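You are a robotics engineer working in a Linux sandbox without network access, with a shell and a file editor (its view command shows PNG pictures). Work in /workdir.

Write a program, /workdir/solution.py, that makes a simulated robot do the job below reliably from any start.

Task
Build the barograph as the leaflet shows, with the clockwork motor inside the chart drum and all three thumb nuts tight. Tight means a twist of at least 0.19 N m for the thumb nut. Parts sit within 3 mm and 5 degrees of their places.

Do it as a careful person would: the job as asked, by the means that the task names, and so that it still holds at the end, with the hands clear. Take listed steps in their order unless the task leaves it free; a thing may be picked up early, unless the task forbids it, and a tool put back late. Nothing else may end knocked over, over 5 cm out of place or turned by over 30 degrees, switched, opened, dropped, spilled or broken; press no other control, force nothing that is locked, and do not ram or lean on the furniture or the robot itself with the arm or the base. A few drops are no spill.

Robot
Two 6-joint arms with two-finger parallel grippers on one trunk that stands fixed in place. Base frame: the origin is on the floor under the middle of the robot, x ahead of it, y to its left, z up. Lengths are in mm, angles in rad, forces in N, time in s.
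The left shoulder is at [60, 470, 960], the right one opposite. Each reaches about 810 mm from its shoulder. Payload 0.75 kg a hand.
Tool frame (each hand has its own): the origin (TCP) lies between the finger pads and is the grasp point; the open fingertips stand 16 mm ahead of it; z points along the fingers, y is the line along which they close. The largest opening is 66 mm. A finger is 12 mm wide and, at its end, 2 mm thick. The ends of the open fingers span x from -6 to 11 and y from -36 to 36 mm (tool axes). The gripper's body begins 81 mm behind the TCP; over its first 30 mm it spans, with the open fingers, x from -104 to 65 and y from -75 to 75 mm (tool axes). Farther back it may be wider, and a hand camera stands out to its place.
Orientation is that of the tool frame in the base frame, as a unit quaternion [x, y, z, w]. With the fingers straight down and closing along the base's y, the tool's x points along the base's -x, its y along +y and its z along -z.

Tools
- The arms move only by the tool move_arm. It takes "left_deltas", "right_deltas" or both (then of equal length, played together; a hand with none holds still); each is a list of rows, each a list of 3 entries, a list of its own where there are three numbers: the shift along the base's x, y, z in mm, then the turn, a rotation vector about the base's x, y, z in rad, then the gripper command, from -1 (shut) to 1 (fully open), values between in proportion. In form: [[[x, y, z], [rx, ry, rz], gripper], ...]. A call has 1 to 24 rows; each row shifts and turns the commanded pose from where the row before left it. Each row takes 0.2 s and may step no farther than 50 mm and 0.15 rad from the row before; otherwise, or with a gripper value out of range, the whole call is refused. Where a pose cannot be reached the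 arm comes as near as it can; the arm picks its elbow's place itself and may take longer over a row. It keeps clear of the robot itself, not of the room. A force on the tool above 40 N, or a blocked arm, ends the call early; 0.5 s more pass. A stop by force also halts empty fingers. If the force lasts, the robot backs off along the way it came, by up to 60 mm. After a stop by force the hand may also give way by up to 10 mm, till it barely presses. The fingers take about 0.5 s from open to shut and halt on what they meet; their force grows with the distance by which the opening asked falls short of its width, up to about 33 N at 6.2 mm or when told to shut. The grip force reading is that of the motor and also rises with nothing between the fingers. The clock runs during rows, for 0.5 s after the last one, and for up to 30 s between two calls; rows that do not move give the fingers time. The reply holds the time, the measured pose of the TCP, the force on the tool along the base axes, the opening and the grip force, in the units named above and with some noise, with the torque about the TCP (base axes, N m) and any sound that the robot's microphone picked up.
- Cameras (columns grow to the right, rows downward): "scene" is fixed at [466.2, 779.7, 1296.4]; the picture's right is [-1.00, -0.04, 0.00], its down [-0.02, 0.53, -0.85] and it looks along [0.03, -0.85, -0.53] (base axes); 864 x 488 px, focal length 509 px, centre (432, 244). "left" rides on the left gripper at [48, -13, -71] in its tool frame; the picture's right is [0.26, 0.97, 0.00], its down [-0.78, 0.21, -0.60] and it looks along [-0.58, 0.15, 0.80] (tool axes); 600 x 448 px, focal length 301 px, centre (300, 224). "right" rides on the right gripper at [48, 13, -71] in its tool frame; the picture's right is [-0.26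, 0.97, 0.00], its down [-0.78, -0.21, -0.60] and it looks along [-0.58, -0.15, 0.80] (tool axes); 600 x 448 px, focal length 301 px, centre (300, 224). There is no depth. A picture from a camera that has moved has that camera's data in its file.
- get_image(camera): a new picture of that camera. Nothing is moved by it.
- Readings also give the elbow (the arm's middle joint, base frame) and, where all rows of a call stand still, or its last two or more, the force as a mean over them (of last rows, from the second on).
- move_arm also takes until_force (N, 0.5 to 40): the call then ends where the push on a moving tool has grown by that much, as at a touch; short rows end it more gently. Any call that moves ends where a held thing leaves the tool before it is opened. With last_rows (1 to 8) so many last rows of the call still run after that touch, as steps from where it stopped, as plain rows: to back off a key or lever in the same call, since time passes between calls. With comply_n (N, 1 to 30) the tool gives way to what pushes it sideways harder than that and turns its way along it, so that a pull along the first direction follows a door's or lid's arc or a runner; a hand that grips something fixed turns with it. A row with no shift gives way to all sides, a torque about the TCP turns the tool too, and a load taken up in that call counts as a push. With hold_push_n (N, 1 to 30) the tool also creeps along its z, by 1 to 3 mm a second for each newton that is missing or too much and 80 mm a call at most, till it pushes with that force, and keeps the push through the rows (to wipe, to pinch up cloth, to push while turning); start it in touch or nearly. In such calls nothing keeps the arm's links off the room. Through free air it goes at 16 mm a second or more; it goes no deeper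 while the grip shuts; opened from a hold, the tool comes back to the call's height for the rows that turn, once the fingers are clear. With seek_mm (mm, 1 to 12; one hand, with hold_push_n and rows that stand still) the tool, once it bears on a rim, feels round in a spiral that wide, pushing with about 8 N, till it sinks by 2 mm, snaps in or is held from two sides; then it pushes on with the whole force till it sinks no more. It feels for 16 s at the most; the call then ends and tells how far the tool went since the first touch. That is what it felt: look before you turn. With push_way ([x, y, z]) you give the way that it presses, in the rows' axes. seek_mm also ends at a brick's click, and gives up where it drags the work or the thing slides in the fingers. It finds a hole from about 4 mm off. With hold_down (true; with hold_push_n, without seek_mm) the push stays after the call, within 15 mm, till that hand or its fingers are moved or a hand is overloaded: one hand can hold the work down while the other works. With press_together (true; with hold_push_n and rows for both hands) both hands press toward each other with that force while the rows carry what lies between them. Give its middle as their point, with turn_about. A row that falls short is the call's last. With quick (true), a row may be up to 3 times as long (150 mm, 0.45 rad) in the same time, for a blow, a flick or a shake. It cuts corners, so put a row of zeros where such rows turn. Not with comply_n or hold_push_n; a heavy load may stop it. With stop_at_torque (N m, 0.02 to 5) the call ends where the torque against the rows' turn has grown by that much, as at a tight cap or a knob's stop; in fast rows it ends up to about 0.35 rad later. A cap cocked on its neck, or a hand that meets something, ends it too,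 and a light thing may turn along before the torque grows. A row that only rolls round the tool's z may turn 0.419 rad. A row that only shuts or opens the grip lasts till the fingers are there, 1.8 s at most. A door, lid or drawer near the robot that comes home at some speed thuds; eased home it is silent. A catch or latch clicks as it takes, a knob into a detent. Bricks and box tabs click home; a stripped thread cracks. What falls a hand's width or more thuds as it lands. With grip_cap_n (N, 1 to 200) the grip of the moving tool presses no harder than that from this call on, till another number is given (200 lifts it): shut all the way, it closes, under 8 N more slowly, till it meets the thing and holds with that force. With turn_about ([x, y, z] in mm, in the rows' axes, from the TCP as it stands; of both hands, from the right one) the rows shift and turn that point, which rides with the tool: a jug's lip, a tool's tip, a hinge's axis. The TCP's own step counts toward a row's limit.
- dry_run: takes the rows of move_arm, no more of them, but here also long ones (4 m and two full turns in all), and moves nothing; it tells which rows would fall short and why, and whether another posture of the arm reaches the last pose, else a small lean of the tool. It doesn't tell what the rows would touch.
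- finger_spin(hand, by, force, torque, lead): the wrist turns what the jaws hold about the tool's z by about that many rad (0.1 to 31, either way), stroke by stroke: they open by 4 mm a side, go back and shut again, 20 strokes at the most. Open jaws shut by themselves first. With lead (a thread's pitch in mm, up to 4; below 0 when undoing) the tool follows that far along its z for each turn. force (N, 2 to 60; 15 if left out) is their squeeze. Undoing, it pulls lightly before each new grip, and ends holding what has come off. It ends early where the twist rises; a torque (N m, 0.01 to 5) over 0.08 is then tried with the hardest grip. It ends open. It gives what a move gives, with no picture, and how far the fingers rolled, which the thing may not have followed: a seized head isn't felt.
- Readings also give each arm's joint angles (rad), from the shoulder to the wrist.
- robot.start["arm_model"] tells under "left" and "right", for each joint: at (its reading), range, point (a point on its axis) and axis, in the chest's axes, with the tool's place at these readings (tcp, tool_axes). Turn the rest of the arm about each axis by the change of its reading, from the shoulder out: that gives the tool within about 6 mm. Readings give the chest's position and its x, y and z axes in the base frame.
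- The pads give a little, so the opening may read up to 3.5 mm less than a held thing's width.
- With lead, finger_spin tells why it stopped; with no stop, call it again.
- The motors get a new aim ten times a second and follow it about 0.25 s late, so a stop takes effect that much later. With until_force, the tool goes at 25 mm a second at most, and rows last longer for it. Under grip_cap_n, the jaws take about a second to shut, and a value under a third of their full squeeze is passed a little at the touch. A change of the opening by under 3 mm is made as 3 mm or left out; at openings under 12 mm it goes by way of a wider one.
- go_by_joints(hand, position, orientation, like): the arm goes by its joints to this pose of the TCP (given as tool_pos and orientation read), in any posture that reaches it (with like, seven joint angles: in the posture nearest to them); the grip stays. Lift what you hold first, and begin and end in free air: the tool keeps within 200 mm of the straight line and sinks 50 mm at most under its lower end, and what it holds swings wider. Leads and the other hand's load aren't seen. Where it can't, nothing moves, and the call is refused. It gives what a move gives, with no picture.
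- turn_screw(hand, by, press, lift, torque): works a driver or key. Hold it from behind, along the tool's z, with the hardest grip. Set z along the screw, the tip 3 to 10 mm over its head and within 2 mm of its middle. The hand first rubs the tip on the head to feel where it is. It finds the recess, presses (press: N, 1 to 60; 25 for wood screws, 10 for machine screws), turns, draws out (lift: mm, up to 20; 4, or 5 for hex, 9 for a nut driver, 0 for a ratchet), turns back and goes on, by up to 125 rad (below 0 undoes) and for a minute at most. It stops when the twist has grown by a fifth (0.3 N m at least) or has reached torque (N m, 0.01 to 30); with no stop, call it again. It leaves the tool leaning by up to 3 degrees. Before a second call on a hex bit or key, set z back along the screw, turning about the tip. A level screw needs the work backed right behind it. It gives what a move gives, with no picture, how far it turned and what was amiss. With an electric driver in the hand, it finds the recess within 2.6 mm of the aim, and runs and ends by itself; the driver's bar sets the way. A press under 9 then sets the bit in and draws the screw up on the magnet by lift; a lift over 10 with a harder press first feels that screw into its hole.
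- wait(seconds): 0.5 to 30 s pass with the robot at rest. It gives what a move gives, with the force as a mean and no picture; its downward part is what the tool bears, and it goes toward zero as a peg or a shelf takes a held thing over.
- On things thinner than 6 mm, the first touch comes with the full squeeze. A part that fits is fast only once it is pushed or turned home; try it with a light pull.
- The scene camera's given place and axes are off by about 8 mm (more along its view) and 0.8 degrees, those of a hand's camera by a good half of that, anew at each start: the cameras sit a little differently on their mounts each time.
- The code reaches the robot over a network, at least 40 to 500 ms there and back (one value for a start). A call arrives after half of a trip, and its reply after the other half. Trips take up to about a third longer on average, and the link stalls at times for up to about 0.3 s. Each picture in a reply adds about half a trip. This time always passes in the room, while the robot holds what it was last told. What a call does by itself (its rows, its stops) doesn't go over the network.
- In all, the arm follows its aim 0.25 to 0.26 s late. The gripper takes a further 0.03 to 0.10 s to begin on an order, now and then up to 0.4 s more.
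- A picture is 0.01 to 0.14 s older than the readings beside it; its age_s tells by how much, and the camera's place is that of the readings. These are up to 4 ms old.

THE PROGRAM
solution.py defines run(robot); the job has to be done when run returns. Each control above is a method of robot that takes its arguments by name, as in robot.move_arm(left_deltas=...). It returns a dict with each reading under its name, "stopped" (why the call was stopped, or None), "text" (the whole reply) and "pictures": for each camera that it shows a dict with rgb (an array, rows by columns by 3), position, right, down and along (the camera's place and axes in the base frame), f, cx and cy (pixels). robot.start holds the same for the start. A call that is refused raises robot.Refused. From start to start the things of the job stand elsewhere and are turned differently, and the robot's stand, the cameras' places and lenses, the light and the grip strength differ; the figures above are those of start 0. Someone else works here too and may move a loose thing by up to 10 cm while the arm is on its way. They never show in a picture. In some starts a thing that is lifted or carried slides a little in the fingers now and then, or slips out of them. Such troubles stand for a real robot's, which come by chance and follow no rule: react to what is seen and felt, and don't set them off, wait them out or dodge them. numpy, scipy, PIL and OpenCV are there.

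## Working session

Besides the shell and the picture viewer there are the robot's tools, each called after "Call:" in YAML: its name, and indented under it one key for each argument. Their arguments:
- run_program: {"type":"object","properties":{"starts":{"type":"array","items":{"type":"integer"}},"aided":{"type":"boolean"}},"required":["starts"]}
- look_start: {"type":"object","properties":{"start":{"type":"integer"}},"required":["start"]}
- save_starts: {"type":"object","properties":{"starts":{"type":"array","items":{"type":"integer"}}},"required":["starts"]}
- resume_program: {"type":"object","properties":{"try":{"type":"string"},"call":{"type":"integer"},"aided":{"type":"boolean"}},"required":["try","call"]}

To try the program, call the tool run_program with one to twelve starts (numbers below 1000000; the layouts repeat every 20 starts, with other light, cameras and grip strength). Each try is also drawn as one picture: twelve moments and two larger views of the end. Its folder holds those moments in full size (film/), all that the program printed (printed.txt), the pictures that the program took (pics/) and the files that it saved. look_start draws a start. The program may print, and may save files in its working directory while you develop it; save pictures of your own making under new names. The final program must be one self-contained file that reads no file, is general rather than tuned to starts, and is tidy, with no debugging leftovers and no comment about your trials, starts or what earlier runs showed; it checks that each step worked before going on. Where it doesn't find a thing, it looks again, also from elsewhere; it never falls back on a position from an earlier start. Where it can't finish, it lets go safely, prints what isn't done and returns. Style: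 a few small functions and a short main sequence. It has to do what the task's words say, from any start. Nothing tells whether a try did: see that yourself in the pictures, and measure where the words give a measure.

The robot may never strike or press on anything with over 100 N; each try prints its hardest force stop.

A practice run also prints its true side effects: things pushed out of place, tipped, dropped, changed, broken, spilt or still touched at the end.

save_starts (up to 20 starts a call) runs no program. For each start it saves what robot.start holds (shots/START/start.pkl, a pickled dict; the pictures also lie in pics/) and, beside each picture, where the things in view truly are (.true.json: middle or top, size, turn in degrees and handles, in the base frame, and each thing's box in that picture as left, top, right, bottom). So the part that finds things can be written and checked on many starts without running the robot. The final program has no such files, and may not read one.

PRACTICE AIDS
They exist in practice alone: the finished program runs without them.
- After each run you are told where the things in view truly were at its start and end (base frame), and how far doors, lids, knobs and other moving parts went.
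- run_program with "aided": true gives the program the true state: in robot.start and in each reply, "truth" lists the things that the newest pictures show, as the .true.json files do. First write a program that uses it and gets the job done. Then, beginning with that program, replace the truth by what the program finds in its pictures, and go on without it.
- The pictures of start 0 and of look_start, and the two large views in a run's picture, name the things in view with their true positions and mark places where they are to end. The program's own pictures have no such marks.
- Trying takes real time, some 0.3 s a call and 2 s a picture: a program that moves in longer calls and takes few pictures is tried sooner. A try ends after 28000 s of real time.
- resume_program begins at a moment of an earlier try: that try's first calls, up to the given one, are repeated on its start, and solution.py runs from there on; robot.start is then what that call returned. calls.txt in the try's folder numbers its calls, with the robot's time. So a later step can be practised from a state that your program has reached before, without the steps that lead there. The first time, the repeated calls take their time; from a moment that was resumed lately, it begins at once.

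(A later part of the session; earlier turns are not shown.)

```bash
cd /workdir; cat src/e_cal.py src/f_find.py src/f_plan.py
```

```text
# ---------------------------------------------------------------- calibration on the plinth and the fingers

ARM_DOUBT = np.array([.03, .01, .01, .06, .015, .035, 6, 6, 6, .008, .008, .008])    # joints, camera mount
VIEWPOINTS = [(15, 28, 350, 0), (35, 20, 290, 20), (20, 40, 360, 60), (75, 45, 370, 60), (75, 20, 300, -20),
              (75, 25, 320, -40), (10, 35, 390, -60)]   # heading, lean, distance, roll


class Calibration:
    """Least squares for the plinth's place and heading, and each arm's joint offsets and camera mount."""

    def __init__(self, arms):
        self.arms, self.sightings = arms, []
        self.prior = np.r_[45, 60, 0.08, ARM_DOUBT, ARM_DOUBT]
        self.x, self.spread = np.zeros(27), np.diag(self.prior**2)

    def plinth(self, x):
        return pose((565 + x[0], -50 + x[1], TABLE), x[2] * Z)

    def expect(self, x, arm, joints):
        """The pose in the arm's camera of the plinth (or, without joints, of the fingers)."""
        own = x[3 + 12 * self.arms.index(arm):][:12]
        mount = from_six(own[6:]) @ arm.given_mount
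        return inv(mount) if joints is None else inv(forward(arm.side, joints + own[:6]) @ mount) @ self.plinth(x)

    def misfits(self, x):
        return [root @ to_six(back @ self.expect(x, arm, joints)) for arm, joints, back, root in self.sightings]

    def add(self, view, arm, shape, joints, noise):
        guess = self.expect(self.x, arm, joints)
        slope = np.array([to_six(inv(guess) @ self.expect(self.x + 1e-5 * e, arm, joints)) for e in np.eye(27)]) / 1e-5
        for seed in range(3):
            found, spread, share = view.fit(shape, guess, 2 * slope.T @ self.spread @ slope + 9 * noise, True, seed)
            if share > 0.4:
                self.sightings.append((arm, joints, inv(found), inv(np.linalg.cholesky(2 * spread + noise))))
                self.solve()
                return True
        return False

    def solve(self):
        result = least_squares(lambda x: np.concatenate(self.misfits(x) + [x / self.prior]), self.x,
                               loss='soft_l1', f_scale=2, x_scale=self.prior, max_nfev=12)
        self.x, self.spread = result.x, inv(result.jac.T @ result.jac)
        for arm, own in zip(self.arms, self.x[3:].reshape(2, 12)):
            if arm.given_mount is not None:
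                arm.offsets, arm.mount = own[:6], from_six(own[6:]) @ arm.given_mount
                arm.note(arm.reply)

    def look_round(self, arm, farther):
        """Looks at the plinth from several sides. Returns how often it was found."""
        seen = 0
        for heading, lean, distance, roll in VIEWPOINTS:
            view = arm.look_at(self.plinth(self.x)[:3, 3] + 50 * Z, heading, lean, distance + farther, roll, False)
            if seen < 3:
                self.add(view, arm, fingers(arm.width), None, doubt(.15, .15, .15, .002, .002, .002))
            arm.hide_fingers(view)
            seen += self.add(view, arm, PLINTH, view.read, doubt(.4, .4, .4, .0015, .0015, .0015))
        arm.park()
        return seen


def calibrate(arms):
    """Calibrates both arms and their cameras. Returns the plinth's pose."""
    for farther in (0, 30, 60):
        fit = Calibration(arms)
        if all(fit.look_round(arm, farther) >= 5 for arm in arms):
            return fit.plinth(fit.x)
    raise Trouble('the plinth is not found')


# ---------------------------------------------------------------- finding things

CELL = 48
FOUND = 0.3     # the share of an outline that has to lie on edges


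def locate(view, thing, spread, wider=None):
    """Refits a thing's pose to a picture; a search farther off has to do clearly better. Tells whether it was found."""
    guess = inv(view.camera) @ thing.pose
    found, _, share = view.fit(thing.shape, guess, spread)
    for seed, (reach, lead) in enumerate(((spread, 0.03), (6 * spread if wider is None else wider, 0.06))):
        other, _, better = view.fit(thing.shape, guess, reach, True, seed)
        if better > share + lead:
            found, share = other, better
    if share > FOUND:
        thing.pose = view.camera @ found
    return share > FOUND


def best_of(views, trials, blur):
    """For each trial (part, pose, offsets from it): the offset pose whose outline lies best on edges in all views."""
    sums = [np.zeros((2, len(offsets))) for _, _, offsets in trials]
    for view in views:
        for total, (part, middle, offsets) in zip(sums, trials):
            frame = inv(view.camera) @ middle
            if (abs(view.pixels(frame[:3, 3]) - view.middle) < np.add(view.middle, 30)).all():
                edges = outline(part.shape, inv(frame)[:3, 3])
                edges = edges[norm(edges[:, :2], axis=1) < 75]
                stride = len(edges) // 60 + 1
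                total += stride * np.array(view.score(edges[::stride], frame @ offsets, blur))
        view.fields.clear()
    merits = [found / (seen + 25) for found, seen in sums]
    return [(m.max(), part, middle @ offsets[m.argmax()]) for m, (part, middle, offsets) in zip(merits, trials)]


def candidates(views, kinds, middles):
    """Merit, part and pose of what may stand about, the best first: a grid search, then a fine one at each peak."""
    steps, trials, rng = np.arange(2 - CELL / 2, CELL / 2, 4), [], np.random.default_rng(0)
    for part in kinds:
        yaws = np.arange(-40, 41, 5) * DEG if part.long else [0]
        grid = from_six(np.array([(x, y, 0, 0, 0, angle) for x in steps for y in steps for angle in yaws]))
        trials += [(part, pose(middle), grid) for middle in middles]
    peaks = sorted(best_of(views, trials, 3), key=lambda peak: -peak[0])
    peaks = [peak for part in kinds for peak in [peak for peak in peaks if peak[1] is part][:40]]
    for blur, scale in ((2, 1), (1, 0.5), (1, 0.2)):
        peaks = best_of(views, [(part, frame, from_six(rng.normal(size=(400, 6)) * scale * [3, 3, 3, 0, 0, .04 * part.long]))
                                for _, part, frame in peaks], blur)
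    return sorted(peaks, key=lambda peak: -peak[0])


def footprint(part, frame):
    """Points along the middle of a part, and its half width."""
    corners = np.vstack([s.corners for s in part.shape])
    radius = corners[:, 0].max()
    along = np.linspace(corners[:, 1].min() + radius, corners[:, 1].max() - radius, 20)
    return carry(frame, np.outer(along, Y))[:, :2], radius


def overlap(one, two):
    return norm(one[0][:, None] - two[0], axis=-1).min() < one[1] + two[1] - 6


def find_parts(views, parts, middles):
    """Gives each part the best pose that no other part takes up, or None."""
    found, taken = candidates(views, {part.name: part for part in parts}.values(), middles), []
    for part in parts:
        part.pose = next((frame for merit, kind, frame in found if kind.name == part.name and merit > 0.085
                          and not any(overlap(footprint(part, frame), other) for other in taken)), None)
        if part.pose is not None:
            taken.append(footprint(part, part.pose))


def room_in_front(views, plinth):
    """The distance from the plinth's front to the table's edge."""
    edge = outline([block(0.01, 260, -0.1, 0, show='top')], 300 * Z)
    shifts = from_six(np.array([(-78 - gap, 0, 0, 0, 0, angle) for gap in range(20, 200) for angle in np.arange(-4, 4.1, .5) * DEG]))
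    merits = 0
    for view in views:
        merits += view.score(edge, inv(view.camera) @ pose(plinth[:3, 3]) @ shifts, 2)[0]
        view.fields.clear()
    return -78 - shifts[merits.argmax(), 0, 3]


# ---------------------------------------------------------------- choosing how to hold things

PAD = np.array([3.5, 0, 10])    # the point of the tool that is set on a part's grip point
HEADINGS, LEANS = np.arange(-120, 121, 7.5) * DEG, np.arange(0, 53, 2.5) * DEG


def grip_pose(point, heading, lean):
    tool = spin(Z, heading) @ spin(Y, np.pi - np.asarray(lean))
    tool[..., :3, 3] = point - tool[..., :3, :3] @ PAD
    return tool


def tip_depth(lean):
    """How far the fingertips reach below the grip point."""
    return 5.7 * np.sin(lean) + 6.3 * np.cos(lean)


def grip_point(part, frame, lean):
    """Where to grip a part: as low as it asks, but with the fingertips off the board."""
    floor = min(frame[2, 3], TABLE + 8) if frame[2, 3] < TABLE + 22 else frame[2, 3]
    return np.r_[frame[:2, 3], max(frame[2, 3] + part.grip, floor + tip_depth(lean) + 1.5)]


def play(held, *sigmas):
    """The covariance of a held part's pose, from how far it may shift and turn about the pads in the tool's axes."""
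    motions = to_six(inv(held) @ pose(PAD) @ from_six(1e-4 * np.diag(sigmas)) @ pose(-PAD) @ held) / 1e-4
    return motions.T @ motions


def surface(things):
    """Points on the things, in the base frame."""
    return np.vstack([carry(t.pose, np.vstack([s.corners, s.edges[:, :3]])) for t in things for s in t.shape])


def grip_costs(side, point, moves, opening, obstacles, headings):
    """For each lean and heading, how awkward it is to grip at `point` and make each of the straight moves."""
    tools = grip_pose(point, headings[None], LEANS[:, None])
    near = obstacles[(norm((obstacles - point)[:, :2], axis=1) < 220) & (obstacles[:, 2] > point[2] - 12)]
    near = np.unique((near / 2).round() * 2, axis=0)
    solids, room = hand(min(opening, OPEN)), np.full(tools.shape[:2], 12.)
    stretch = np.max([norm(wrist(side, pose(move) @ tools), axis=-1) for move in [0 * Z, *moves]], 0)
    for index in zip(*np.nonzero(stretch < REACH + 5)):
        points = carry(inv(tools[index]), near)
        room[index] = min([(points @ s.planes[:, :3].T + s.planes[:, 3]).max(1).min(initial=12) for s in solids]
                          + [carry(tools[index], s.corners)[:, 2].min() - TABLE - 14 for s in solids[2:]])
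    _, _, _, roll, pitch, twist = np.moveaxis(abs(backward(side, tools)), -1, 0)
    return (np.where(stretch < REACH + 5, (stretch - REACH + 12).clip(0)**2 / 40, np.inf) + (12 - room)**2 / 6
            + 4 * LEANS[:, None] + twist + 100 * (0.5 - pitch).clip(0) + 100 * (roll - 1.7).clip(0))


Plan = namedtuple('Plan', 'cost arm part lean pick_heading seat_heading')


def plan(arm, part, seat, plinth, obstacles):
    """One lean for picking and fitting, so that the part stays upright, and a heading for each."""
    tables, choices = [], []
    for frame, rise, opening in ((part.pose, part.height - part.grip + 35, part.width + 20),
                                 (plinth @ pose((*seat.place, seat.release)), seat.entry + 38 - seat.release, part.width + 10)):
        choices.append(np.array([yaw(frame) + MIRROR[arm.side] * np.pi / 2]) if part.long else HEADINGS)
        tables.append(grip_costs(arm.side, grip_point(part, frame, 0.6), [rise * Z], opening, obstacles, choices[-1]))
    total = sum(table.min(1) for table in tables)
    best = total.argmin()
    return Plan(total[best], arm, part, LEANS[best], *(c[table[best].argmin()] for c, table in zip(choices, tables)))
```

```bash
cd /workdir; cat src/g_work.py src/z_run.py; cat dev/hook.py dev/mk.sh dev/x8.py dev/x10.py dev/o.sh
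```

```text
# ---------------------------------------------------------------- the work

SURVEY = [(-150, 200, 30, 5), (-20, 335, 0, 10), (60, 335, 35, 15), (60, 335, -30, 15), (130, 335, 0, 25),
          (0, 100, 50, 20)]     # ahead of and beside the plinth, heading, lean
SWING = 45 * DEG
PITCH = 1
TIGHT, FIRM, NUT_DRAG = 0.19, 0.27, 0.03    # N m: asked for, aimed at, taken by a nut that runs freely


class Bench:
    """Both arms, the plinth with what is fitted to it, and the loose parts."""

    def __init__(self, robot):
        self.arms = [Arm(robot, side) for side in SHOULDER]
        self.plinth, self.loose = Part('plinth', PLINTH), kit()
        self.home = self.room = self.brought = None

    def use(self, arm):
        for other in self.arms:
            if other is not arm:
                other.park()
        return arm

    def nearer_arm(self, point):
        return self.use(min(self.arms, key=lambda arm: norm(point - SHOULDER[arm.side])))

    def on_plinth(self, place, height):
        return self.plinth.pose @ pose((*place, height))

    def obstacles(self, but=None):
        return surface([t for t in [self.plinth] + self.loose if t is not but and t.pose is not None])

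    # ------------------------------------------------------------ looking

    def see_plinth(self, view, shift=2., turn=0.008):
        self.plinth.pose = pose(np.r_[self.plinth.pose[:2, 3], TABLE], yaw(self.plinth.pose) * Z)
        return locate(view, self.plinth, doubt(shift, shift, 1.5, .005, .005, turn))

    def find_plinth(self):
        for heading, lean, distance, roll in VIEWPOINTS:
            middle = self.plinth.pose[:3, 3] + 50 * Z
            if self.see_plinth(self.nearer_arm(middle).look_at(middle, heading, lean, distance, roll), 20, 0.05):
                return
        raise Trouble('the plinth is not found')

    def survey(self, aside=0):
        """Looks over the table with both hands, and finds the loose parts and the table's edge."""
        views = []
        for arm in self.arms:
            for ahead, beside, heading, lean in SURVEY:
                target = self.home[:3, 3] + (ahead, -MIRROR[arm.side] * (beside + aside), 10)
                views.append(self.use(arm).look_at(target, heading + aside / 4, lean, 380))
                views[-1].cover(self.plinth.shape[2:], inv(views[-1].camera) @ self.plinth.pose, 2)
        cells = self.home[:3, 3] + [(x, y, 0) for x in np.arange(-4, 5) * CELL for y in np.arange(-12, 13) * CELL]
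        on_plate = (abs(carry(inv(self.plinth.pose), cells)[:, :2]) < (70, 150)).all(1)
        find_parts(views, self.loose, [cell + z * Z for cell, up in zip(cells, on_plate) for z in ((PLATE,) if up else (4, 14))])
        if self.room is None:
            self.room = room_in_front(views, self.home)

    def measure(self, arm, part):
        """Finds the held part and the plinth in one picture. Returns the part's pose on the plinth."""
        view = arm.look()
        part.pose = view.tool @ arm.held
        firm, slid = play(arm.held, 1, .4, 1, .012, .02, .012), play(arm.held, 4, .4, 4, .012, .15, .012)
        if arm.width < part.width - 6 or not locate(view, part, firm, slid):
            raise Trouble(f'the {part.name} is not seen in the hand')
        held = inv(view.tool) @ part.pose
        if norm(to_six(inv(arm.held) @ held) * [1, 1, 1, 50, 50, 50]) > 2.5:
            arm.held = held
        view.cover(part.shape, inv(view.camera) @ part.pose, 3)
        if not (self.see_plinth(view) or self.see_plinth(view, 20, 0.05)):
            raise Trouble('the plinth is not where it was')
        return inv(self.plinth.pose) @ part.pose

    def sits(self, arm, part, place, height):
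        """Looks, from several sides if need be, whether the part sits at this place of the plinth."""
        seat = pose((*place, height))
        hiding = [Solid(carry(inv(seat), s.corners), show='') for s in self.plinth.shape]
        for heading, lean in ((45, 15), (10, 20), (80, 25)):
            view = arm.look_at((self.plinth.pose @ seat)[:3, 3] + part.height / 2 * Z, heading, lean, 230)
            if self.see_plinth(view):
                guess = inv(view.camera) @ self.plinth.pose @ seat
                found, _, share = view.fit(part.shape + hiding, guess, doubt(.7, .7, 1.5, .01, .01, .02 * part.long), True)
                off = to_six(inv(guess) @ found)
                if share > FOUND and norm(off[:3]) < 2.5 and norm(off[3:]) < 4 * DEG:
                    return True
        return False

    # ------------------------------------------------------------ moving the plinth

    def slide(self, goal):
        """Slides the plinth along the table, holding it by the spindle and the pen's post."""
        middle = self.plinth.pose[:3, 3]
        by, turn = (goal[:3, 3] - middle) * [1, 1, 0], (yaw(goal) - yaw(self.plinth.pose)) * Z
        for arm, place, height, width in zip(self.arms, (SPINDLE, POST), (50, 44), (8, 16.5)):
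            point, obstacles = self.on_plinth(place, height)[:3, 3], self.obstacles()
            headings = MIRROR[arm.side] * np.array([80, 85, 90]) * DEG
            costs = grip_costs(arm.side, point, [60 * Z, by, by + 60 * Z], 40,
                               obstacles[norm((obstacles - point)[:, :2], axis=1) > 12], headings)
            lean, heading = np.unravel_index(costs.argmin(), costs.shape)
            arm.opening = 40
            arm.travel(grip_pose(point + 55 * Z, headings[heading], LEANS[lean]))
            self.see_plinth(arm.look())
            for up in (25, 8, 0):
                arm.shift(self.on_plinth(place, height + up)[:3, 3] - carry(arm.tool, [PAD])[0], 6)
            arm.grip(width)
        steps = np.r_[np.arange(1, 21), 20, 20][:, None] / 20
        motion = pose(middle + steps * by, steps * turn) @ pose(-middle)
        drive({arm: arm.rows(backward(arm.side, motion @ arm.tool)) for arm in self.arms})
        self.plinth.pose = motion[-1] @ self.plinth.pose
        for arm in self.arms:
            arm.let_go(40)
        for arm in self.arms:
            arm.shift(55 * Z, 10)
            arm.park()

    def move_plinth(self, goal, _):
        def away():
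            off = to_six(inv(goal) @ self.plinth.pose)
            return norm(off[:2]) > 18 or abs(off[5]) > 8 * DEG

        if away():
            self.slide(goal)
            self.find_plinth()
        if away():
            raise Trouble('the plinth has not got to its place')

    # ------------------------------------------------------------ fitting one part

    def choose(self, seat, name):
        """The part, the arm and the grip that are least awkward for a seat. What lies on the plinth comes first."""
        parts = [part for part in self.loose if part.name == name and part.pose is not None]
        parts = [part for part in parts if part.pose[2, 3] > TABLE + 24] or parts
        best = min((plan(arm, part, seat, self.plinth.pose, self.obstacles(part)) for part in parts for arm in self.arms),
                   key=lambda choice: choice.cost, default=None)
        if best is None or best.cost > 60:
            raise Trouble(f'no {name} is found within reach')
        return best

    def pick(self, arm, part, heading, lean):
        def goal(up):
            return grip_point(part, part.pose, lean) + up * Z

        top, expected = part.height - part.grip, part.pose
        arm.opening = OPEN
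        arm.travel(grip_pose(goal(top + 35), heading, lean))
        for up, sigma in ((top + 18, 4), (8, 2)):
            seen = locate(arm.look(), part, doubt(sigma, sigma, sigma / 2, .005, .005, .01 * sigma * part.long))
            if not seen or norm((part.pose - expected)[:3, 3]) > 15:
                raise Trouble(f'the {part.name} is not where it was')
            part.pose, arm.opening = upright(part.pose), min(OPEN, part.width + 20)
            turn = to_six(grip_pose(0, heading + yaw(part.pose) - yaw(expected), lean) @ inv(arm.tool))[5] * part.long
            arm.shift(goal(up) - carry(arm.tool, [PAD])[0], 6, turn * Z, goal(up))
        for up in (3, 0):
            arm.shift(goal(up) - carry(arm.tool, [PAD])[0])
        held = inv(arm.tool) @ part.pose
        arm.grip(part.width)
        arm.held, arm.stand = pose(-held[1, 3] * Y) @ held, part.pose if part.long else None
        arm.shift(12 * Z)
        arm.shift(24 * Z, 5)

    def steer(self, arm, part, now, point, angle, pace):
        """Moves the held part from its pose `now` on the plinth to stand upright at a point of the plinth."""
        turn, axes = np.cross(now[:3, 2], Z) + (angle - yaw(now)) * part.long * Z, self.plinth.pose[:3, :3]
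        arm.creep(axes @ (point - now[:3, 3]), pace, axes @ turn, part.pose[:3, 3],
                  np.array([.25, .25, 1.5, .01, .01, .004 if part.long else .02]))
        return self.measure(arm, part)

    def enter(self, arm, part, seat, heading, lean):
        """Brings the held part over its seat and starts it on. Returns its pose on the plinth."""
        mouth = np.r_[seat.place, seat.entry + 2]
        outward = (self.on_plinth(seat.place, 0)[:3, 3] - SHOULDER[arm.side]) * [1, 1, 0]
        slant = Z + 0.25 * np.cross(Z, outward) / norm(outward)     # so that the first joint keeps its way
        swing = 0.25 * DEG * (part.name == 'pen')                   # so that the nib clears the drum
        tool = grip_pose(0, heading + 36 * swing, lean)
        tool[:3, 3] = carry(self.plinth.pose, [mouth + 36 * slant])[0] - tool[:3, :3] @ arm.held[:3, 3]
        arm.travel(tool)
        now = self.measure(arm, part)
        for nudge in (0, -1, 1, 0, -1.8, 1.8):
            aim = mouth + nudge * np.array([np.cos(heading), np.sin(heading), 0])
            for up in (24, 15, 8, 3.5, 0, 0, 0):
                if now[2, 3] - mouth[2] > up + 1.5 or (up == 0 and norm((now[:3, 3] - aim)[:2]) > 0.7):
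                    now = self.steer(arm, part, now, aim + up * slant, up * swing, 2.5)
            for depth, least in ((3.5, 1), (8, 3.5)):
                arm.shift(min(0, seat.entry - depth - now[2, 3]) * Z, 1.5)
                now = self.measure(arm, part)
                if now[2, 3] > seat.entry - least or norm(now[:2, 3] - seat.place) > 2.5:
                    break
            else:
                return now
            arm.shift(26 * Z, 4)
            now = self.measure(arm, part)
        raise Trouble(f'the {part.name} does not go on')

    def lower(self, arm, part, seat, now):
        """Takes a part that is started on down to its seat, lets go and draws back."""
        for extra in (1.5, 4):
            if now[2, 3] > seat.release + 2.2:
                arm.shift((seat.release - extra - now[2, 3]) * Z, 4)
                now = self.measure(arm, part)
        arm.let_go(part.width + 10)
        arm.shift((seat.entry + 30 - seat.release) * Z, 12)

    def set_down(self, arm, heading):
        """Puts a long part back on its stand, any other on the spare spot at this heading, and draws back."""
        spot = pose(self.on_plinth(SPARE.place, PLATE)[:3, 3], heading * Z) if arm.stand is None else arm.stand
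        arm.travel(pose(15 * Z) @ spot @ inv(arm.held))
        for up in (5, -1):
            arm.shift((spot - arm.tool @ arm.held)[:3, 3] + up * Z)
        arm.let_go(arm.width + 14)
        arm.shift(40 * Z, 8)
        return spot

    def hand_over(self, name):
        """Moves a part to the spare spot, from where the other arm can take it."""
        _, arm, part, lean, pick_heading, heading = self.choose(SPARE, name)
        self.pick(self.use(arm), part, pick_heading, lean)
        part.pose = self.set_down(arm, yaw(grip_pose(0, heading, lean) @ arm.held))

    def fit(self, seat, attempt):
        """Fetches a part, puts it in its seat and sees that it is there."""
        height = seat.release if seat.part == 'nut' else seat.height
        if attempt:
            if self.brought and self.sits(self.nearer_arm(self.on_plinth(seat.place, 0)[:3, 3]), self.brought, seat.place, height):
                return
            self.survey((-50, 0, 50)[attempt % 3])
        choice = self.choose(seat, seat.part)
        if seat.part == 'nut' and choice.lean > 30 * DEG:   # a nut seen edge-on can't be placed closely
            self.hand_over(seat.part)
            choice = self.choose(seat, seat.part)
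        _, arm, part, lean, pick_heading, seat_heading = choice
        self.pick(self.use(arm), part, pick_heading, lean)
        self.brought = part
        self.lower(arm, part, seat, self.enter(arm, part, seat, seat_heading, lean))
        if not self.sits(arm, part, seat.place, height):
            raise Trouble(f'the {part.name} is not seen in its place')

    def tighten(self, seat, attempt):
        nut = self.brought
        nut.pose = self.on_plinth(seat.place, seat.height + 3)
        arm = self.nearer_arm(nut.pose[:3, 3])
        Wrench(arm, nut, seat.height).work(0 if attempt else (seat.release - seat.height) / PITCH - 0.75)
        self.find_plinth()
        if not self.sits(self.use(arm), nut, seat.place, seat.height):
            raise Trouble('the nut is not seen in its place')

    def build(self, seat):
        self.retry(7, self.fit, seat)
        if seat.part == 'nut':
            self.retry(3, self.tighten, seat)
        self.plinth.shape = self.plinth.shape + [s.moved(pose((*seat.place, seat.height))) for s in self.brought.shape]
        self.loose.remove(self.brought)
        self.brought = None

    # ------------------------------------------------------------ when something goes wrong

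    def clear_hands(self):
        """Sets down whatever a hand still holds, and takes both hands away."""
        for arm in self.arms:
            if arm.held is not None and arm.width > 8:
                self.set_down(arm, yaw(arm.tool @ arm.held))
            elif arm.tool[2, 3] < CLEAR + 15 or arm.opening < 5:
                arm.let_go(max(arm.opening, arm.width + 12))
                arm.shift(40 * Z, 8)
        for arm in self.arms:
            arm.park()

    def retry(self, tries, step, target):
        """Runs a step until it works; after a failure the hands are cleared and the plinth is looked for."""
        for attempt in range(tries):
            try:
                if attempt:
                    self.clear_hands()
                    self.find_plinth()
                return step(target, attempt)
            except Trouble as trouble:
                print('Trouble:', trouble)
        raise Trouble('a step keeps failing')


class Wrench:
    """A hand that turns a nut stroke by stroke about the nut's own axis, leaning as much as its reach needs."""

    def __init__(self, arm, nut, seat_height):
        self.arm, self.nut, self.angle, self.bias, self.running = arm, nut, 0, np.zeros(3), [0.07]
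        self.outward = np.arctan2(*(nut.pose[:3, 3] - SHOULDER[arm.side])[1::-1])
        stretch = norm(wrist(arm.side, grip_pose(nut.pose[:3, 3] + 20 * Z, self.outward + SWING, LEANS)), axis=1)
        self.lean = LEANS[np.argmax(stretch < REACH + 3)]
        self.height = TABLE + seat_height + tip_depth(self.lean) + 3

    def tool(self, angle, up=0):
        return grip_pose(np.r_[self.nut.pose[:2, 3], self.height + up] + self.bias, self.outward + angle, self.lean)

    def error(self):
        return carry(self.arm.tool, [PAD])[0] - np.r_[self.nut.pose[:2, 3], self.height]

    def see_nut(self):
        if not locate(self.arm.look(), self.nut, doubt(1.5, 1.5, 1.5, .003, .003, 0)):
            raise Trouble('the nut is not seen between the fingers')
        self.nut.pose = upright(self.nut.pose)

    def turn_to(self, angle):
        """Swings the hand round the nut. Returns the clockwise twist as read."""
        angles, self.angle = np.linspace(self.angle, angle, int(abs(angle - self.angle) / 0.13) + 2)[1:], angle
        self.arm.follow([self.tool(a) for a in angles], rest=0)
        return self.arm.reply[self.arm.side + '_moment'][2]

    def approach(self):
        self.arm.opening = self.nut.width + 10
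        self.arm.travel(self.tool(0, 26))
        for up in (14, 6, 1):
            self.see_nut()
            self.arm.shift(up * Z - self.error(), 4)
        self.bias = (forward(self.arm.side, self.arm.want) - self.arm.tool)[:3, 3]

    def stroke(self, step, look):
        """Grips, turns in steps that shorten once the twist grows, and lets go.
        Returns the highest twist beyond that of the freely running nut and the joints."""
        self.turn_to(SWING)
        if look:
            self.see_nut()
        self.bias -= 0.5 * (self.error() - self.error().clip(-1, 1))
        self.arm.grip(self.nut.width)
        peak = 0
        while self.angle > -SWING and peak < FIRM:
            twist = self.turn_to(max(self.angle - (step if peak < 0.09 else 0.06), -SWING))
            peak = max(peak, twist - np.median(self.running))
            self.running += [twist] * int(peak < 0.09)
        (self.arm.set_opening if peak < 0.09 else self.arm.let_go)(self.nut.width + 10)
        return peak

    def work(self, free_turns):
        """Runs the nut down until it is firm, or until it is tight and the fingers keep slipping on it."""
        self.approach()
        peaks = []
        for count in range(40):
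            peaks.append(self.stroke(2 * SWING if count * SWING / np.pi < free_turns else 0.2, count % 3 == 0))
            if peaks[-1] >= FIRM or sum(peak > TIGHT - NUT_DRAG for peak in peaks) == 3:
                return self.arm.shift(30 * Z, 8)
        raise Trouble('the nut does not get tight')


def assemble(bench, seats):
    """The leaflet's steps. The rods lie at the arms' limit, so the plinth is drawn nearer while they are built on."""
    for arm in bench.arms:
        arm.relax()
        arm.park()
    bench.home = bench.plinth.pose = calibrate(bench.arms)
    bench.survey()
    bench.retry(4, bench.move_plinth, pose(-min(125, bench.room - 20) * X) @ bench.home)
    while seats:
        if seats[0] is RECORDER[0]:
            bench.retry(4, bench.move_plinth, bench.home)
        bench.build(seats[0])
        seats.pop(0)
    for arm in bench.arms:
        arm.park()


def run(robot):
    bench, seats = Bench(robot), MOVEMENT + RECORDER
    try:
        assemble(bench, seats)
        print('The barograph is built.')
    except (Trouble, robot.Refused) as trouble:
        print(f'Stopped: {trouble}. Not done:', ', '.join(seat.part for seat in seats))
        with suppress(Trouble, robot.Refused):
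            bench.clear_hands()

# ---- development hooks
import sys, pickle, time, re
SEEN = set()
np.set_printoptions(precision=2, suppress=True, linewidth=200)
LOG = []; COUNT = [0]; CALLS = [0]; SHARES = []; MOVED = [0]
def draw(v, shape, T, txt=''):
    im = v.rgb[..., ::-1].copy(); im[v.free == 0] = im[v.free == 0] * .8 + [30, 0, 0]
    e = outline(shape, inv(T)[:3, 3]); at, n, w = v.project(e, T); off, cl, fr = v.nearest_edges(at, n, e[:, 7], 2)
    for i, p in enumerate(at):
        if np.abs(p).max() < 2000: cv2.circle(im, tuple(np.rint(p * 8).astype(int).tolist()), 5, (255, 255, 0) if not fr[i] else (0, 255, 0) if abs(off[i]) < .8 and cl[i] > .3 else (0, 0, 255), -1, cv2.LINE_AA, 3)
    im = im[::-1, ::-1].copy(); cv2.putText(im, txt, (4, 14), 0, .5, (0, 255, 255)); return im
_fit = View.fit
def _fit2(self, shape, frame, spread, *a, **k):
    out = _fit(self, shape, frame, spread, *a, **k); COUNT[0] += 1
    who = sys._getframe(1).f_code.co_name; SHARES.append(round(float(out[2]), 2)); MOVED[0] = to_six(inv(frame) @ out[0]) * [1, 1, 1, 57, 57, 57]
    print('   fit %03d pic %d %s n=%d share %.2f moved' % (COUNT[0], self.number, who, len(shape), out[2]), to_six(inv(frame) @ out[0]) * [1, 1, 1, 57, 57, 57], 'sd', np.sqrt(np.diag(out[1])) * [1, 1, 1, 57, 57, 57])
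    if who != 'add' and (who == 'sits' or len(a) and a[0] and (out[2] < .4 or COUNT[0] % 12 < 2)): cv2.imwrite('fit%04d.jpg' % COUNT[0], draw(self, shape, out[0], '%d pic %d %s %.2f' % (COUNT[0], self.number, who, out[2])), [1, 80])
    return out
View.fit = _fit2
_look = Arm.look
def _look2(self, *a, **k):
    v = _look(self, *a, **k); v.number = len(LOG)
    LOG.append(dict(kind='pic', side=self.side, png=cv2.imencode('.jpg', v.rgb, [1, 97, cv2.IMWRITE_JPEG_SAMPLING_FACTOR, cv2.IMWRITE_JPEG_SAMPLING_FACTOR_444])[1], camera=v.camera, tool=v.tool, mount=self.mount, width=self.width, read=v.read, truth=self.robot.truth, call=CALLS[0]))
    return v
Arm.look = _look2
class Spy:
    def __init__(s, robot): s.r, s.start, s.Refused, s.truth = robot, robot.start, robot.Refused, robot.start.get('truth')
    def __getattr__(s, name):
        def call(**kw):
            rep = getattr(s.r, name)(**kw); CALLS[0] += 1
            if name == 'get_image': s.truth = rep.get('truth')
            if rep.get('stopped'): print('   STOPPED', CALLS[0], rep['stopped'])
            new = set()
            for l in rep.get('text', '').split('\n'):
                key = re.sub(r'[-+0-9.,\[\] ]+', ' ', l)
                if any(w in l.lower() for w in ('sound', 'thud', 'click', 'crack', 'hear', 'short', 'reach')) or (name != 'get_image' and SEEN and key not in SEEN and 'mean force' not in l and 'joints allow' not in l): print('   TEXT', CALLS[0], l[:400])
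                new.add(key)
            if name == 'move_arm': SEEN.update(new)
            return rep
        return call
def truth(robot, name):
    t = robot.truth; t = t['things'] if isinstance(t, dict) else t
    return [(x['centre'], x['yaw'], x['tilt']) for x in t or [] if name in x['name']]
def state(a): return '%s call %d t %.0f at %s F %s M %s w %.1f f %.1f' % (a.side, CALLS[0], a.reply['t'], a.tool[:3, 3], np.array(a.reply[a.side + '_wrist_force']), np.array(a.reply[a.side + '_moment']), a.width, a.reply[a.side + '_finger_force'])
def checkpoint(name, b, **more):
    print('CHECKPOINT', name, 'call', CALLS[0])
    pickle.dump(dict(call=CALLS[0], arms=[{k: v for k, v in a.__dict__.items() if k not in ('robot', 'reply')} for a in b.arms], home=b.home, room=b.room, P=b.plinth.pose,
        loose=[(p.name, p.pose) for p in b.loose], **more), open('cp_%s.pkl' % name, 'wb'))
def restore(robot):
    import base64
    b = Bench(robot); cp = min((pickle.loads(base64.b64decode(x)) for x in SAVED), key=lambda c: sum(norm(a.read - d['read']) for a, d in zip(b.arms, c['arms']))); b.cp = cp; CALLS[0] = cp['call']; b.home, b.room, b.plinth.pose = cp['home'], cp['room'], cp['P']
    for a, d in zip(b.arms, cp['arms']): a.__dict__.update(d); a.note(robot.start)
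    b.loose = []
    for n, p in cp['loose']: q = next(k for k in kit() if k.name == n); q.pose = p; b.loose.append(q)
    seats = MOVEMENT + RECORDER
    for s in seats[:cp['done']]: b.plinth.shape = b.plinth.shape + [x.moved(pose((*s.place, s.height))) for x in next(k for k in kit() if k.name == s.part).shape]
    return b, seats[cp['done']:]
def wrap(cls, name, after=None, before=None):
    f = getattr(cls, name)
    def g(self, *a, **k):
        if before: before(self, *a)
        out = f(self, *a, **k)
        if after: after(self, out, *a)
        return out
    setattr(cls, name, g)
DONE = lambda b: 15 - len(b.loose)
def _survey(b, out, *a):
    print('survey room', b.room, 'call', CALLS[0])
    for p in b.loose:
        t = [np.array(x['centre']) for e in LOG[-12:] for x in e['truth'] or [] if NAMES[p.name] in x['name']]
        print('  ', p.name, None if p.pose is None else (p.pose[:3, 3].round(1), round(yaw(p.pose) / DEG, 1), t and min((p.pose[:2, 3] - c[:2] for c in t), key=norm).round(0)))
    checkpoint('survey%d' % CALLS[0], b, done=DONE(b))
wrap(Bench, 'survey', _survey)
wrap(Bench, 'choose', lambda b, o, s, n: print('==', n, s.place, o.arm.side, 'cost %.1f lean %.0f h %.0f %.0f' % (o.cost, o.lean / DEG, o.pick_heading / DEG, o.seat_heading / DEG), 'call', CALLS[0]))
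wrap(Bench, 'pick', lambda b, o, a, p, *r: print(' picked', state(a), 'held', a.held[:3, 3], 'from', p.pose[:3, 3]))
SEAT = [None]
wrap(Bench, 'enter', before=lambda b, a, p, s, *r: SEAT.__setitem__(0, s))
CREEP = []
_nnls = nnls
def nnls(*a):
    o = _nnls(*a); CREEP[:] = [round(o[1], 1)]; return o
def _measure(b, now, a, p):
    LOG[-1].update(part=p.name, part_pose=p.pose, plinth=b.plinth.pose, done=DONE(b))
    print('  m', len(LOG) - 1, now[:3, 3] - (*SEAT[0].place, SEAT[0].entry), 'tilt', now[:2, 2] / DEG, 'yaw %.1f' % (yaw(now) / DEG) if p.long else '', 'held', (inv(a.tool) @ p.pose)[:3, 3], 'w %.1f' % a.width, 'q', SHARES[-6:], CREEP)
wrap(Bench, 'measure', _measure)
wrap(Bench, 'sits', lambda b, o, a, p, pl, h: LOG[-1].update(sits=p.name, plinth=b.plinth.pose, done=DONE(b)) or print(' sits', o, SHARES[-3:], MOVED[0], tr(a.robot, NAMES[p.name], pl)))
wrap(Bench, 'build', lambda b, o, s: checkpoint('%02d' % DONE(b), b, done=DONE(b)))
wrap(Bench, 'move_plinth', lambda b, o, g, n: (print('plinth', b.plinth.pose[:3, 3], yaw(b.plinth.pose) / DEG, 'goal', g[:3, 3], truth(b.arms[0].robot, 'plinth')), checkpoint('moved%02d' % DONE(b), b, done=DONE(b))))
TW = []
wrap(Wrench, 'turn_to', lambda w, o, a: TW.append(o))
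wrap(Wrench, 'stroke', before=lambda *a: TW.clear())
wrap(Wrench, 'stroke', lambda w, o, *a: print('  stroke %.2f' % o, np.array(TW), 'w %.1f' % w.arm.width, 'err', w.error(), 'bias', w.bias, 'nut z %.1f' % (w.nut.pose[2, 3] - TABLE), 'lean %.0f' % (w.lean / DEG), [(c[2] - 747, y) for c, y, t in truth(w.arm.robot, 'nut') if norm(c[:2] - w.nut.pose[:2, 3]) < 25]))
wrap(Calibration, 'look_round', lambda c, o, a, f: print('cal', a.side, o, to_six(c.plinth(c.x))[[0, 1, 5]], np.array([norm(m) for m in c.misfits(c.x)]).round(1)))
_drive = drive
def drive(rows):
    try: _drive(rows)
    finally:
        f = sys._getframe(1); names = []
        while f and len(names) < 5: names.append(f.f_code.co_name); f = f.f_back
        for a in rows: JOINTS.append(dict(side=a.side, call=CALLS[0], who=names, aim=a.aim + a.offsets, want=a.want, joints=a.joints, rising=a.rising, rows=len(rows[a]), held=a.held is not None, F=a.reply[a.side + '_wrist_force'], M=a.reply[a.side + '_moment'], w=a.width, real=time.time(), cpu=time.process_time(), t=a.reply['t']))
JOINTS = []
TROUBLES = [0, 6]
def watch(name):
    f = getattr(Bench, name)
    def g(b, *a):
        try: return f(b, *a)
        except Trouble as t:
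            print('!! TROUBLE', name, t, 'pic', len(LOG), 'fit', COUNT[0], [state(a) for a in b.arms]); TROUBLES[0] += 1
            checkpoint('trouble%d' % CALLS[0], b, done=DONE(b)); dump()
            if TROUBLES[0] > TROUBLES[1]: raise RuntimeError(t)
            raise
    setattr(Bench, name, g)
for name in ('fit', 'tighten', 'move_plinth'): watch(name)
def dump(): pickle.dump(LOG, open('log.pkl', 'wb')); pickle.dump(JOINTS, open('joints.pkl', 'wb'))
wrap(Bench, 'build', before=lambda b, s: print('-- real %.0f cpu %.0f' % (time.time() - T0, time.process_time())))
T0 = time.time()
def stop_at_trouble(n=0): TROUBLES[1] = n
def run(robot):
    sys.stdout = open('out.txt', 'w', buffering=1); t0 = time.time(); c0 = time.process_time()
    try: main(Spy(robot))
    except Exception:
        import traceback; traceback.print_exc(file=sys.stdout)
    finally:
        print('real %.0f s cpu %.0f s calls %d pics %d' % (time.time() - t0, time.process_time() - c0, CALLS[0], len(LOG)))
        dump(); sys.stdout.close(); sys.stdout = sys.__stdout__
NAMES = dict(drum='drum', motor='motor', capsule='capsule', beam='beam', pillar='pillar', pen='pen arm', bottle='bottle', nut='nut')
def tr(robot, name, place):
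    pl = truth(robot, 'plinth')
    if not pl: return truth(robot, name)
    F = inv(pose((*pl[0][0][:2], 740), (pl[0][1] + 90) * DEG * Z))
    o = [(carry(F, [c])[0] - (*place, 0), y, t) for c, y, t in truth(robot, name)]
    return ' '.join('%s yaw %s tilt %s;' % (c.round(1), y, t) for c, y, t in o if norm(c[:2]) < 110), pl[0][:2]
#!/bin/bash
# usage: mk.sh experiment.py [checkpoint.pkl ...]
cd /workdir; cat src/[a-y]_*.py dev/hook.py $1 > solution.py; shift
echo "SAVED=[]" >> solution.py
for f in "$@"; do echo "SAVED.append('$(base64 -w0 $f)')" >> solution.py; done
python3 -m py_compile solution.py && wc -l solution.py
def main(robot):
    stop_at_trouble()
    b, seats = restore(robot)
    for s in (seats[:-3] if b.cp['done'] else RECORDER): b.build(s)
def main(robot):
    stop_at_trouble(4)
    assemble(Bench(robot), MOVEMENT + RECORDER)
    print('BUILT')
#!/bin/bash
d=${1:-$(ls -d /workdir/runs/* | tail -1)}; grep -v '^   fit' $d/out.txt | sed 's/np.float64//g; s/  */ /g' | cut -c1-${W:-200}
```

```bash
cd /workdir; for s in 1 2 4 5 7 8 11 13; do echo -n "s$s: "; grep CHECKPOINT runs/028_start$s/out.txt | awk '{printf "%s@%s ", $2, $4}'; echo; done; grep '^==' runs/028_start11/out.txt; ls runs | tail -5; nproc; free -g | head -2; grep -l seek_mm dev/*.py
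```

```text
s1: survey85@85 moved00@115 01@153 02@193 03@233 04@272 05@312 06@351 07@544 08@582 09@620 10@659 trouble711@711 trouble748@748 trouble782@782 
s2: survey85@85 moved00@115 01@153 02@193 03@233 04@272 05@311 trouble324@324 06@335 trouble348@348 survey403@403 07@588 08@630 09@668 trouble680@680 survey727@727 trouble776@776 10@789 trouble798@798 
s4: survey85@85 moved00@115 01@154 02@196 03@235 04@290 trouble293@293 survey340@340 trouble344@344 survey391@391 05@433 06@490 07@678 08@720 09@760 10@831 11@1015 trouble1082@1082 12@1372 moved12@1402 13@1496 trouble1509@1509 survey1564@1564 14@1605 15@1661 
s5: survey85@85 moved00@115 01@156 02@198 03@253 04@292 05@334 06@377 07@573 08@613 09@651 10@758 trouble829@829 trouble861@861 11@1127 trouble1141@1141 survey1196@1196 trouble1242@1242 survey1293@1293 trouble1296@1296 
s7: survey85@85 moved00@115 01@152 02@192 03@245 04@290 05@346 06@389 07@581 08@621 09@659 10@732 11@914 12@1099 moved12@1129 13@1183 14@1285 trouble1377@1377 survey1438@1438 15@1523 
s8: survey85@85 moved00@115 01@154 02@198 03@258 04@320 05@402 06@441 07@634 08@676 09@718 trouble818@818 survey878@878 trouble988@988 survey1049@1049 trouble1097@1097 survey1158@1158 10@1231 11@1429 trouble1494@1494 
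s11: survey85@85 moved00@115 01@159 02@225 03@266 04@353 05@392 trouble494@494 06@517 07@721 08@763 09@801 trouble894@894 survey945@945 trouble945@945 survey996@996 trouble996@996 survey1047@1047 trouble1047@1047 
s13: survey85@85 moved00@115 01@152 02@192 03@246 04@323 05@362 trouble365@365 survey412@412 06@452 07@647 08@689 09@729 10@768 11@957 12@1147 moved12@1177 13@1222 14@1262 15@1360 
== bottle (45, -128) right cost 4.6 lean 12 h -60 90 call 115
== capsule (20, -25) left cost 9.2 lean 42 h -82 -75 call 159
== capsule (20, -25) left cost 9.5 lean 42 h -75 -75 call 225
== capsule (20, -25) left cost 9.1 lean 42 h 22 -75 call 266
== capsule (20, -25) left cost 9.0 lean 42 h -68 -75 call 353
== capsule (20, -25) left cost 19.3 lean 42 h 30 -75 call 392
== nut (20, -25) right cost 0.1 lean 0 h 7 45 call 517
== pillar (20, 33) right cost 1.7 lean 7 h 7 45 call 721
== pillar (20, -83) right cost 0.8 lean 0 h 0 15 call 763
== beam (20, -25) right cost 2.2 lean 0 h 87 86 call 801
028_start5
028_start7
028_start8
029_start8
030_start8
2
               total        used        free      shared  buff/cache   available
Mem:               3           0           3           0           0           3
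```

```bash
cd /workdir; cat dev/lib.py dev/jl.py dev/ent.py; W=170 dev/o.sh runs/028_start11 | awk '/== capsule/{c++} c==1' | head -60
```

```text
import sys,pickle,time,glob
for f in sorted(glob.glob('/workdir/src/[a-y]_*.py')): exec(compile(open(f).read(),f,'exec'))
np.set_printoptions(precision=2,suppress=True,linewidth=200)
def pics(run): return [e for e in pickle.load(open('/workdir/runs/'+run+'/log.pkl','rb')) if e['kind']=='pic']
def cam_of(pic):
    T=np.eye(4); T[:3,:3]=Rotation.from_matrix(np.array([pic['right'],pic['down'],pic['along']]).T).as_matrix(); T[:3,3]=pic['position']; return T
def mont(ims,cols,out='/tmp/m.png'):
    ims=list(ims); h=max(i.shape[0] for i in ims); w=max(i.shape[1] for i in ims)
    ims=[np.pad(i,((0,h-i.shape[0]),(0,w-i.shape[1]),(0,0))) for i in ims]
    while len(ims)%cols: ims.append(ims[0]*0)
    cv2.imwrite(out,np.vstack([np.hstack(ims[i:i+cols]) for i in range(0,len(ims),cols)]))
def draw(v,shape,T,s=1,im=None,crop=None,txt='',flip=True):
    if im is None:
        im=v.rgb[...,::-1].copy(); im[v.free==0]=im[v.free==0]*.7+[40,0,0]
        im=cv2.resize(im,None,fx=s,fy=s,interpolation=cv2.INTER_CUBIC)
    e=outline(shape,inv(T)[:3,3]); at,n,w=v.project(e,T); off,cl,fr=v.nearest_edges(at,n,e[:,7],2)
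    for i,p in enumerate(at):
        if np.abs(p).max()<2000: cv2.circle(im,tuple(np.rint(((p+.5)*s-.5)*8).astype(int).tolist()),7,(255,255,0) if not fr[i] else (0,255,0) if abs(off[i])<.8 and cl[i]>.3 else (0,0,255),-1,cv2.LINE_AA,3)
    if crop:
        c=((at.min(0)+at.max(0))/2*s).clip(0,[600*s,448*s]).astype(int); im=np.pad(im,((crop,crop),(crop,crop),(0,0)))[c[1]:c[1]+2*crop,c[0]:c[0]+2*crop]
    if flip: im=im[::-1,::-1].copy()
    if txt: cv2.putText(im,txt,(4,14),0,.5,(0,255,255))
    return im
MOUNT={'left':pose((48.4,-12.3,-70.9),(-.543,-.419,1.263)),'right':pose((48.2,12.3,-70.7),(-.4476,-.583,1.7585))}
def views(run):
    o=[]
    for e in pickle.load(open('/workdir/runs/'+run+'/log.pkl','rb')):
        if e['kind']!='pic': continue
        o.append(e)
    return o
def view(e,hide=True):
    v=View(dict(rgb=cv2.imdecode(e['png'],1),f=301.,cx=300.,cy=224.)); v.__dict__.update({k:e[k] for k in('camera','tool','read')})
    if hide: v.cover(fingers(e['width'],True),inv(e['mount']),3)
    return v
from lib import *
run,a,b=sys.argv[1],int(sys.argv[2]),int(sys.argv[3])
for e in pickle.load(open('runs/%s/joints.pkl'%run,'rb')):
    if a<=e['call']<=b:
        T=forward(e['side'],e['joints']); W=forward(e['side'],e['want'])
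        print(e['call'],e['side'][0],'/'.join(e['who'][1:3])[:18].ljust(18),'n%2d'%e['rows'],'at',(T[:3,3]-[0,0,740]).round(1),'err',(T-W)[:3,3].round(1),'lag',((e['joints']-e['aim'])*1000).round().astype(int),''.join('+' if r else '-' for r in e['rising']),'F',np.round(e['F']).astype(int),'w',e['w'])
e['joints']
import re,sys,glob,numpy as np
np.set_printoptions(precision=1,suppress=True)
rows={}
for d in sorted(glob.glob('runs/%s_start*'%sys.argv[1])):
    cur=None
    for l in open(d+'/out.txt'):
        if l.startswith('== '): cur=[l.split()[1],d.split('start')[1],re.search(r'lean (\d+)',l).group(1),[],l]; rows.setdefault(cur[0],[]).append(cur)
        m=re.match(r'  m (\d+) \[(.*?)\] tilt \[(.*?)\]',l)
        if m: cur[3].append(np.array((m.group(2)+' '+m.group(3)).split(),float))
for k,v in rows.items():
    print(k)
    for n,s,lean,ms,l in v:
        if not ms: continue
        ms=np.array(ms); ups=[i for i in range(1,len(ms)) if ms[i,2]-ms[i-1,2]>10]
        deep=[m for m in ms if m[2]<-4.5]
        if ups or len(sys.argv)>2: print('  s%s lean %s n=%d fails:'%(s,lean,len(ms)),*[ms[i-1,:3] for i in ups],'| in:',deep[0][:3] if deep else None)
    ins=np.array([[m for m in r[3] if m[2]<-4.5][0][:2] for r in v if any(m[2]<-4.5 for m in r[3])]); print('  total',len(v),'in mean',ins.mean(0),'sd',ins.std(0))
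== capsule (20, -25) left cost 9.2 lean 42 h -82 -75 call 159
 picked left call 171 t 393 at [502.06 308.46 798.98] F [ 6.7 -1.2 -6.8] M [ 0.14 -0.17 0.2 ] w 50.8 f 32.7 held [10.32 0. 17.72] from [504.31 304.77 748.17]
 m 45 [ 6.5 6.35 34.82] tilt [0.38 0.15] held [10.62 -0.02 17.83] w 50.8 q [0.66, 0.66, 0.66, 0.62, 0.58, 0.62] [1.7]
 m 46 [ 4.16 2.66 27.64] tilt [-0.53 0.35] held [10.24 -0.11 17.71] w 50.8 q [0.61, 0.61, 0.61, 0.64, 0.64, 0.64] [1.2]
 m 47 [ 4.48 2.66 19.88] tilt [-0.54 0.74] held [10.11 0.28 17.37] w 50.8 q [0.6, 0.61, 0.61, 0.63, 0.63, 0.63] [1.7]
 m 48 [1.03 2.21 9.32] tilt [-0.53 0.88] held [10.02 0.12 17.47] w 50.8 q [0.67, 0.67, 0.67, 0.6, 0.66, 0.66] [2.2]
 m 49 [-0.89 0.46 1.46] tilt [-0.21 -0.2 ] held [10.14 -0.13 17.28] w 50.8 q [0.67, 0.67, 0.67, 0.66, 0.66, 0.66] [2.9]
 m 50 [-0.31 -0.59 2.6 ] tilt [-0.25 -0.14] held [10.61 -0.05 17.96] w 50.8 q [0.69, 0.69, 0.69, 0.66, 0.66, 0.56] [0.4]
 m 51 [ 0.48 -1.56 -0.18] tilt [-0.16 0.29] held [10.14 0.04 17.54] w 50.8 q [0.69, 0.69, 0.69, 0.67, 0.67, 0.67] [0.4]
 m 52 [-0.02 -1.15 21.47] tilt [-0.09 -0.16] held [10.19 0.25 17.47] w 50.8 q [0.69, 0.69, 0.69, 0.63, 0.63, 0.63] [0.4]
 m 53 [ 4.41 4.3 17.46] tilt [ 0.34 -0. ] held [10.5 0.05 17.36] w 50.8 q [0.67, 0.67, 0.67, 0.59, 0.65, 0.65] [2.8]
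 m 54 [ 2.11 2.18 11.34] tilt [-0.11 0.84] held [10.14 0.25 17.38] w 50.8 q [0.69, 0.69, 0.69, 0.65, 0.65, 0.65] [1.8]
 m 55 [0.89 0.33 8.83] tilt [-0.28 1.75] held [11.2 0.13 17.8 ] w 50.8 q [0.62, 0.62, 0.62, 0.62, 0.66, 0.67] [2.4]
 m 56 [-0.61 1.55 -0.11] tilt [-0.25 -0.19] held [10.4 0.31 17.64] w 50.8 q [0.66, 0.66, 0.66, 0.66, 0.66, 0.67] [3.3]
 m 57 [-0.34 0.87 -0.82] tilt [-0.42 0.09] held [10.23 0.07 17.69] w 50.8 q [0.69, 0.69, 0.69, 0.67, 0.66, 0.67] [3.3]
 m 58 [-2.82 2.33 18.93] tilt [ 0.1 -0.5] held [10.25 -0.18 17.41] w 50.8 q [0.7, 0.7, 0.7, 0.64, 0.64, 0.65] [3.3]
 m 59 [ 5.25 0.22 19.85] tilt [-0.37 0.22] held [10.28 0.16 17.14] w 50.8 q [0.67, 0.67, 0.67, 0.64, 0.64, 0.6] [6.9]
 m 60 [2.09 1.33 9.29] tilt [ 0.65 -0.39] held [10.15 0.05 17.41] w 50.8 q [0.65, 0.65, 0.65, 0.67, 0.67, 0.67] [1.0]
 m 61 [ 1.3 -0.8 5.46] tilt [ 0.58 -0.26] held [10.19 -0.09 17.37] w 50.8 q [0.67, 0.67, 0.67, 0.65, 0.65, 0.63] [1.3]
 m 62 [ 0.63 -1.27 4. ] tilt [ 0.36 -0.25] held [10.34 0.06 17.54] w 50.8 q [0.67, 0.67, 0.67, 0.65, 0.65, 0.65] [1.2]
 m 63 [ 0.59 -1.16 2.98] tilt [ 0.12 -0.47] held [10.03 0.26 17.54] w 50.8 q [0.67, 0.67, 0.67, 0.63, 0.56, 0.48] [0.9]
 m 64 [ 0.14 0.01 -5.36] tilt [ 0.11 -0.64] held [10.46 -0.05 17.58] w 50.8 q [0.63, 0.63, 0.64, 0.64, 0.64, 0.65] [0.9]
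 m 65 [ 0.36 -0.18 -7.87] tilt [ 0.07 -0.66] held [10.46 -0.09 17.64] w 50.8 q [0.62, 0.62, 0.62, 0.63, 0.63, 0.63] [0.9]
 m 66 [ 0.3 -0.21 -33.38] tilt [ 0.13 -0.63] held [10.3 0.04 17.13] w 50.8 q [0.63, 0.63, 0.63, 0.53, 0.53, 0.53] [0.9]
 sits True [0.63, 0.63, 0.73] [-0.37 0.05 0.39 -0.23 -0.01 -0. ] ('[-0.5 -0.7 44. ] yaw -80.0 tilt 0;', ([422.0, -98.0, 812.0], -91.0))
CHECKPOINT 02 call 225
-- real 786 cpu 107
```

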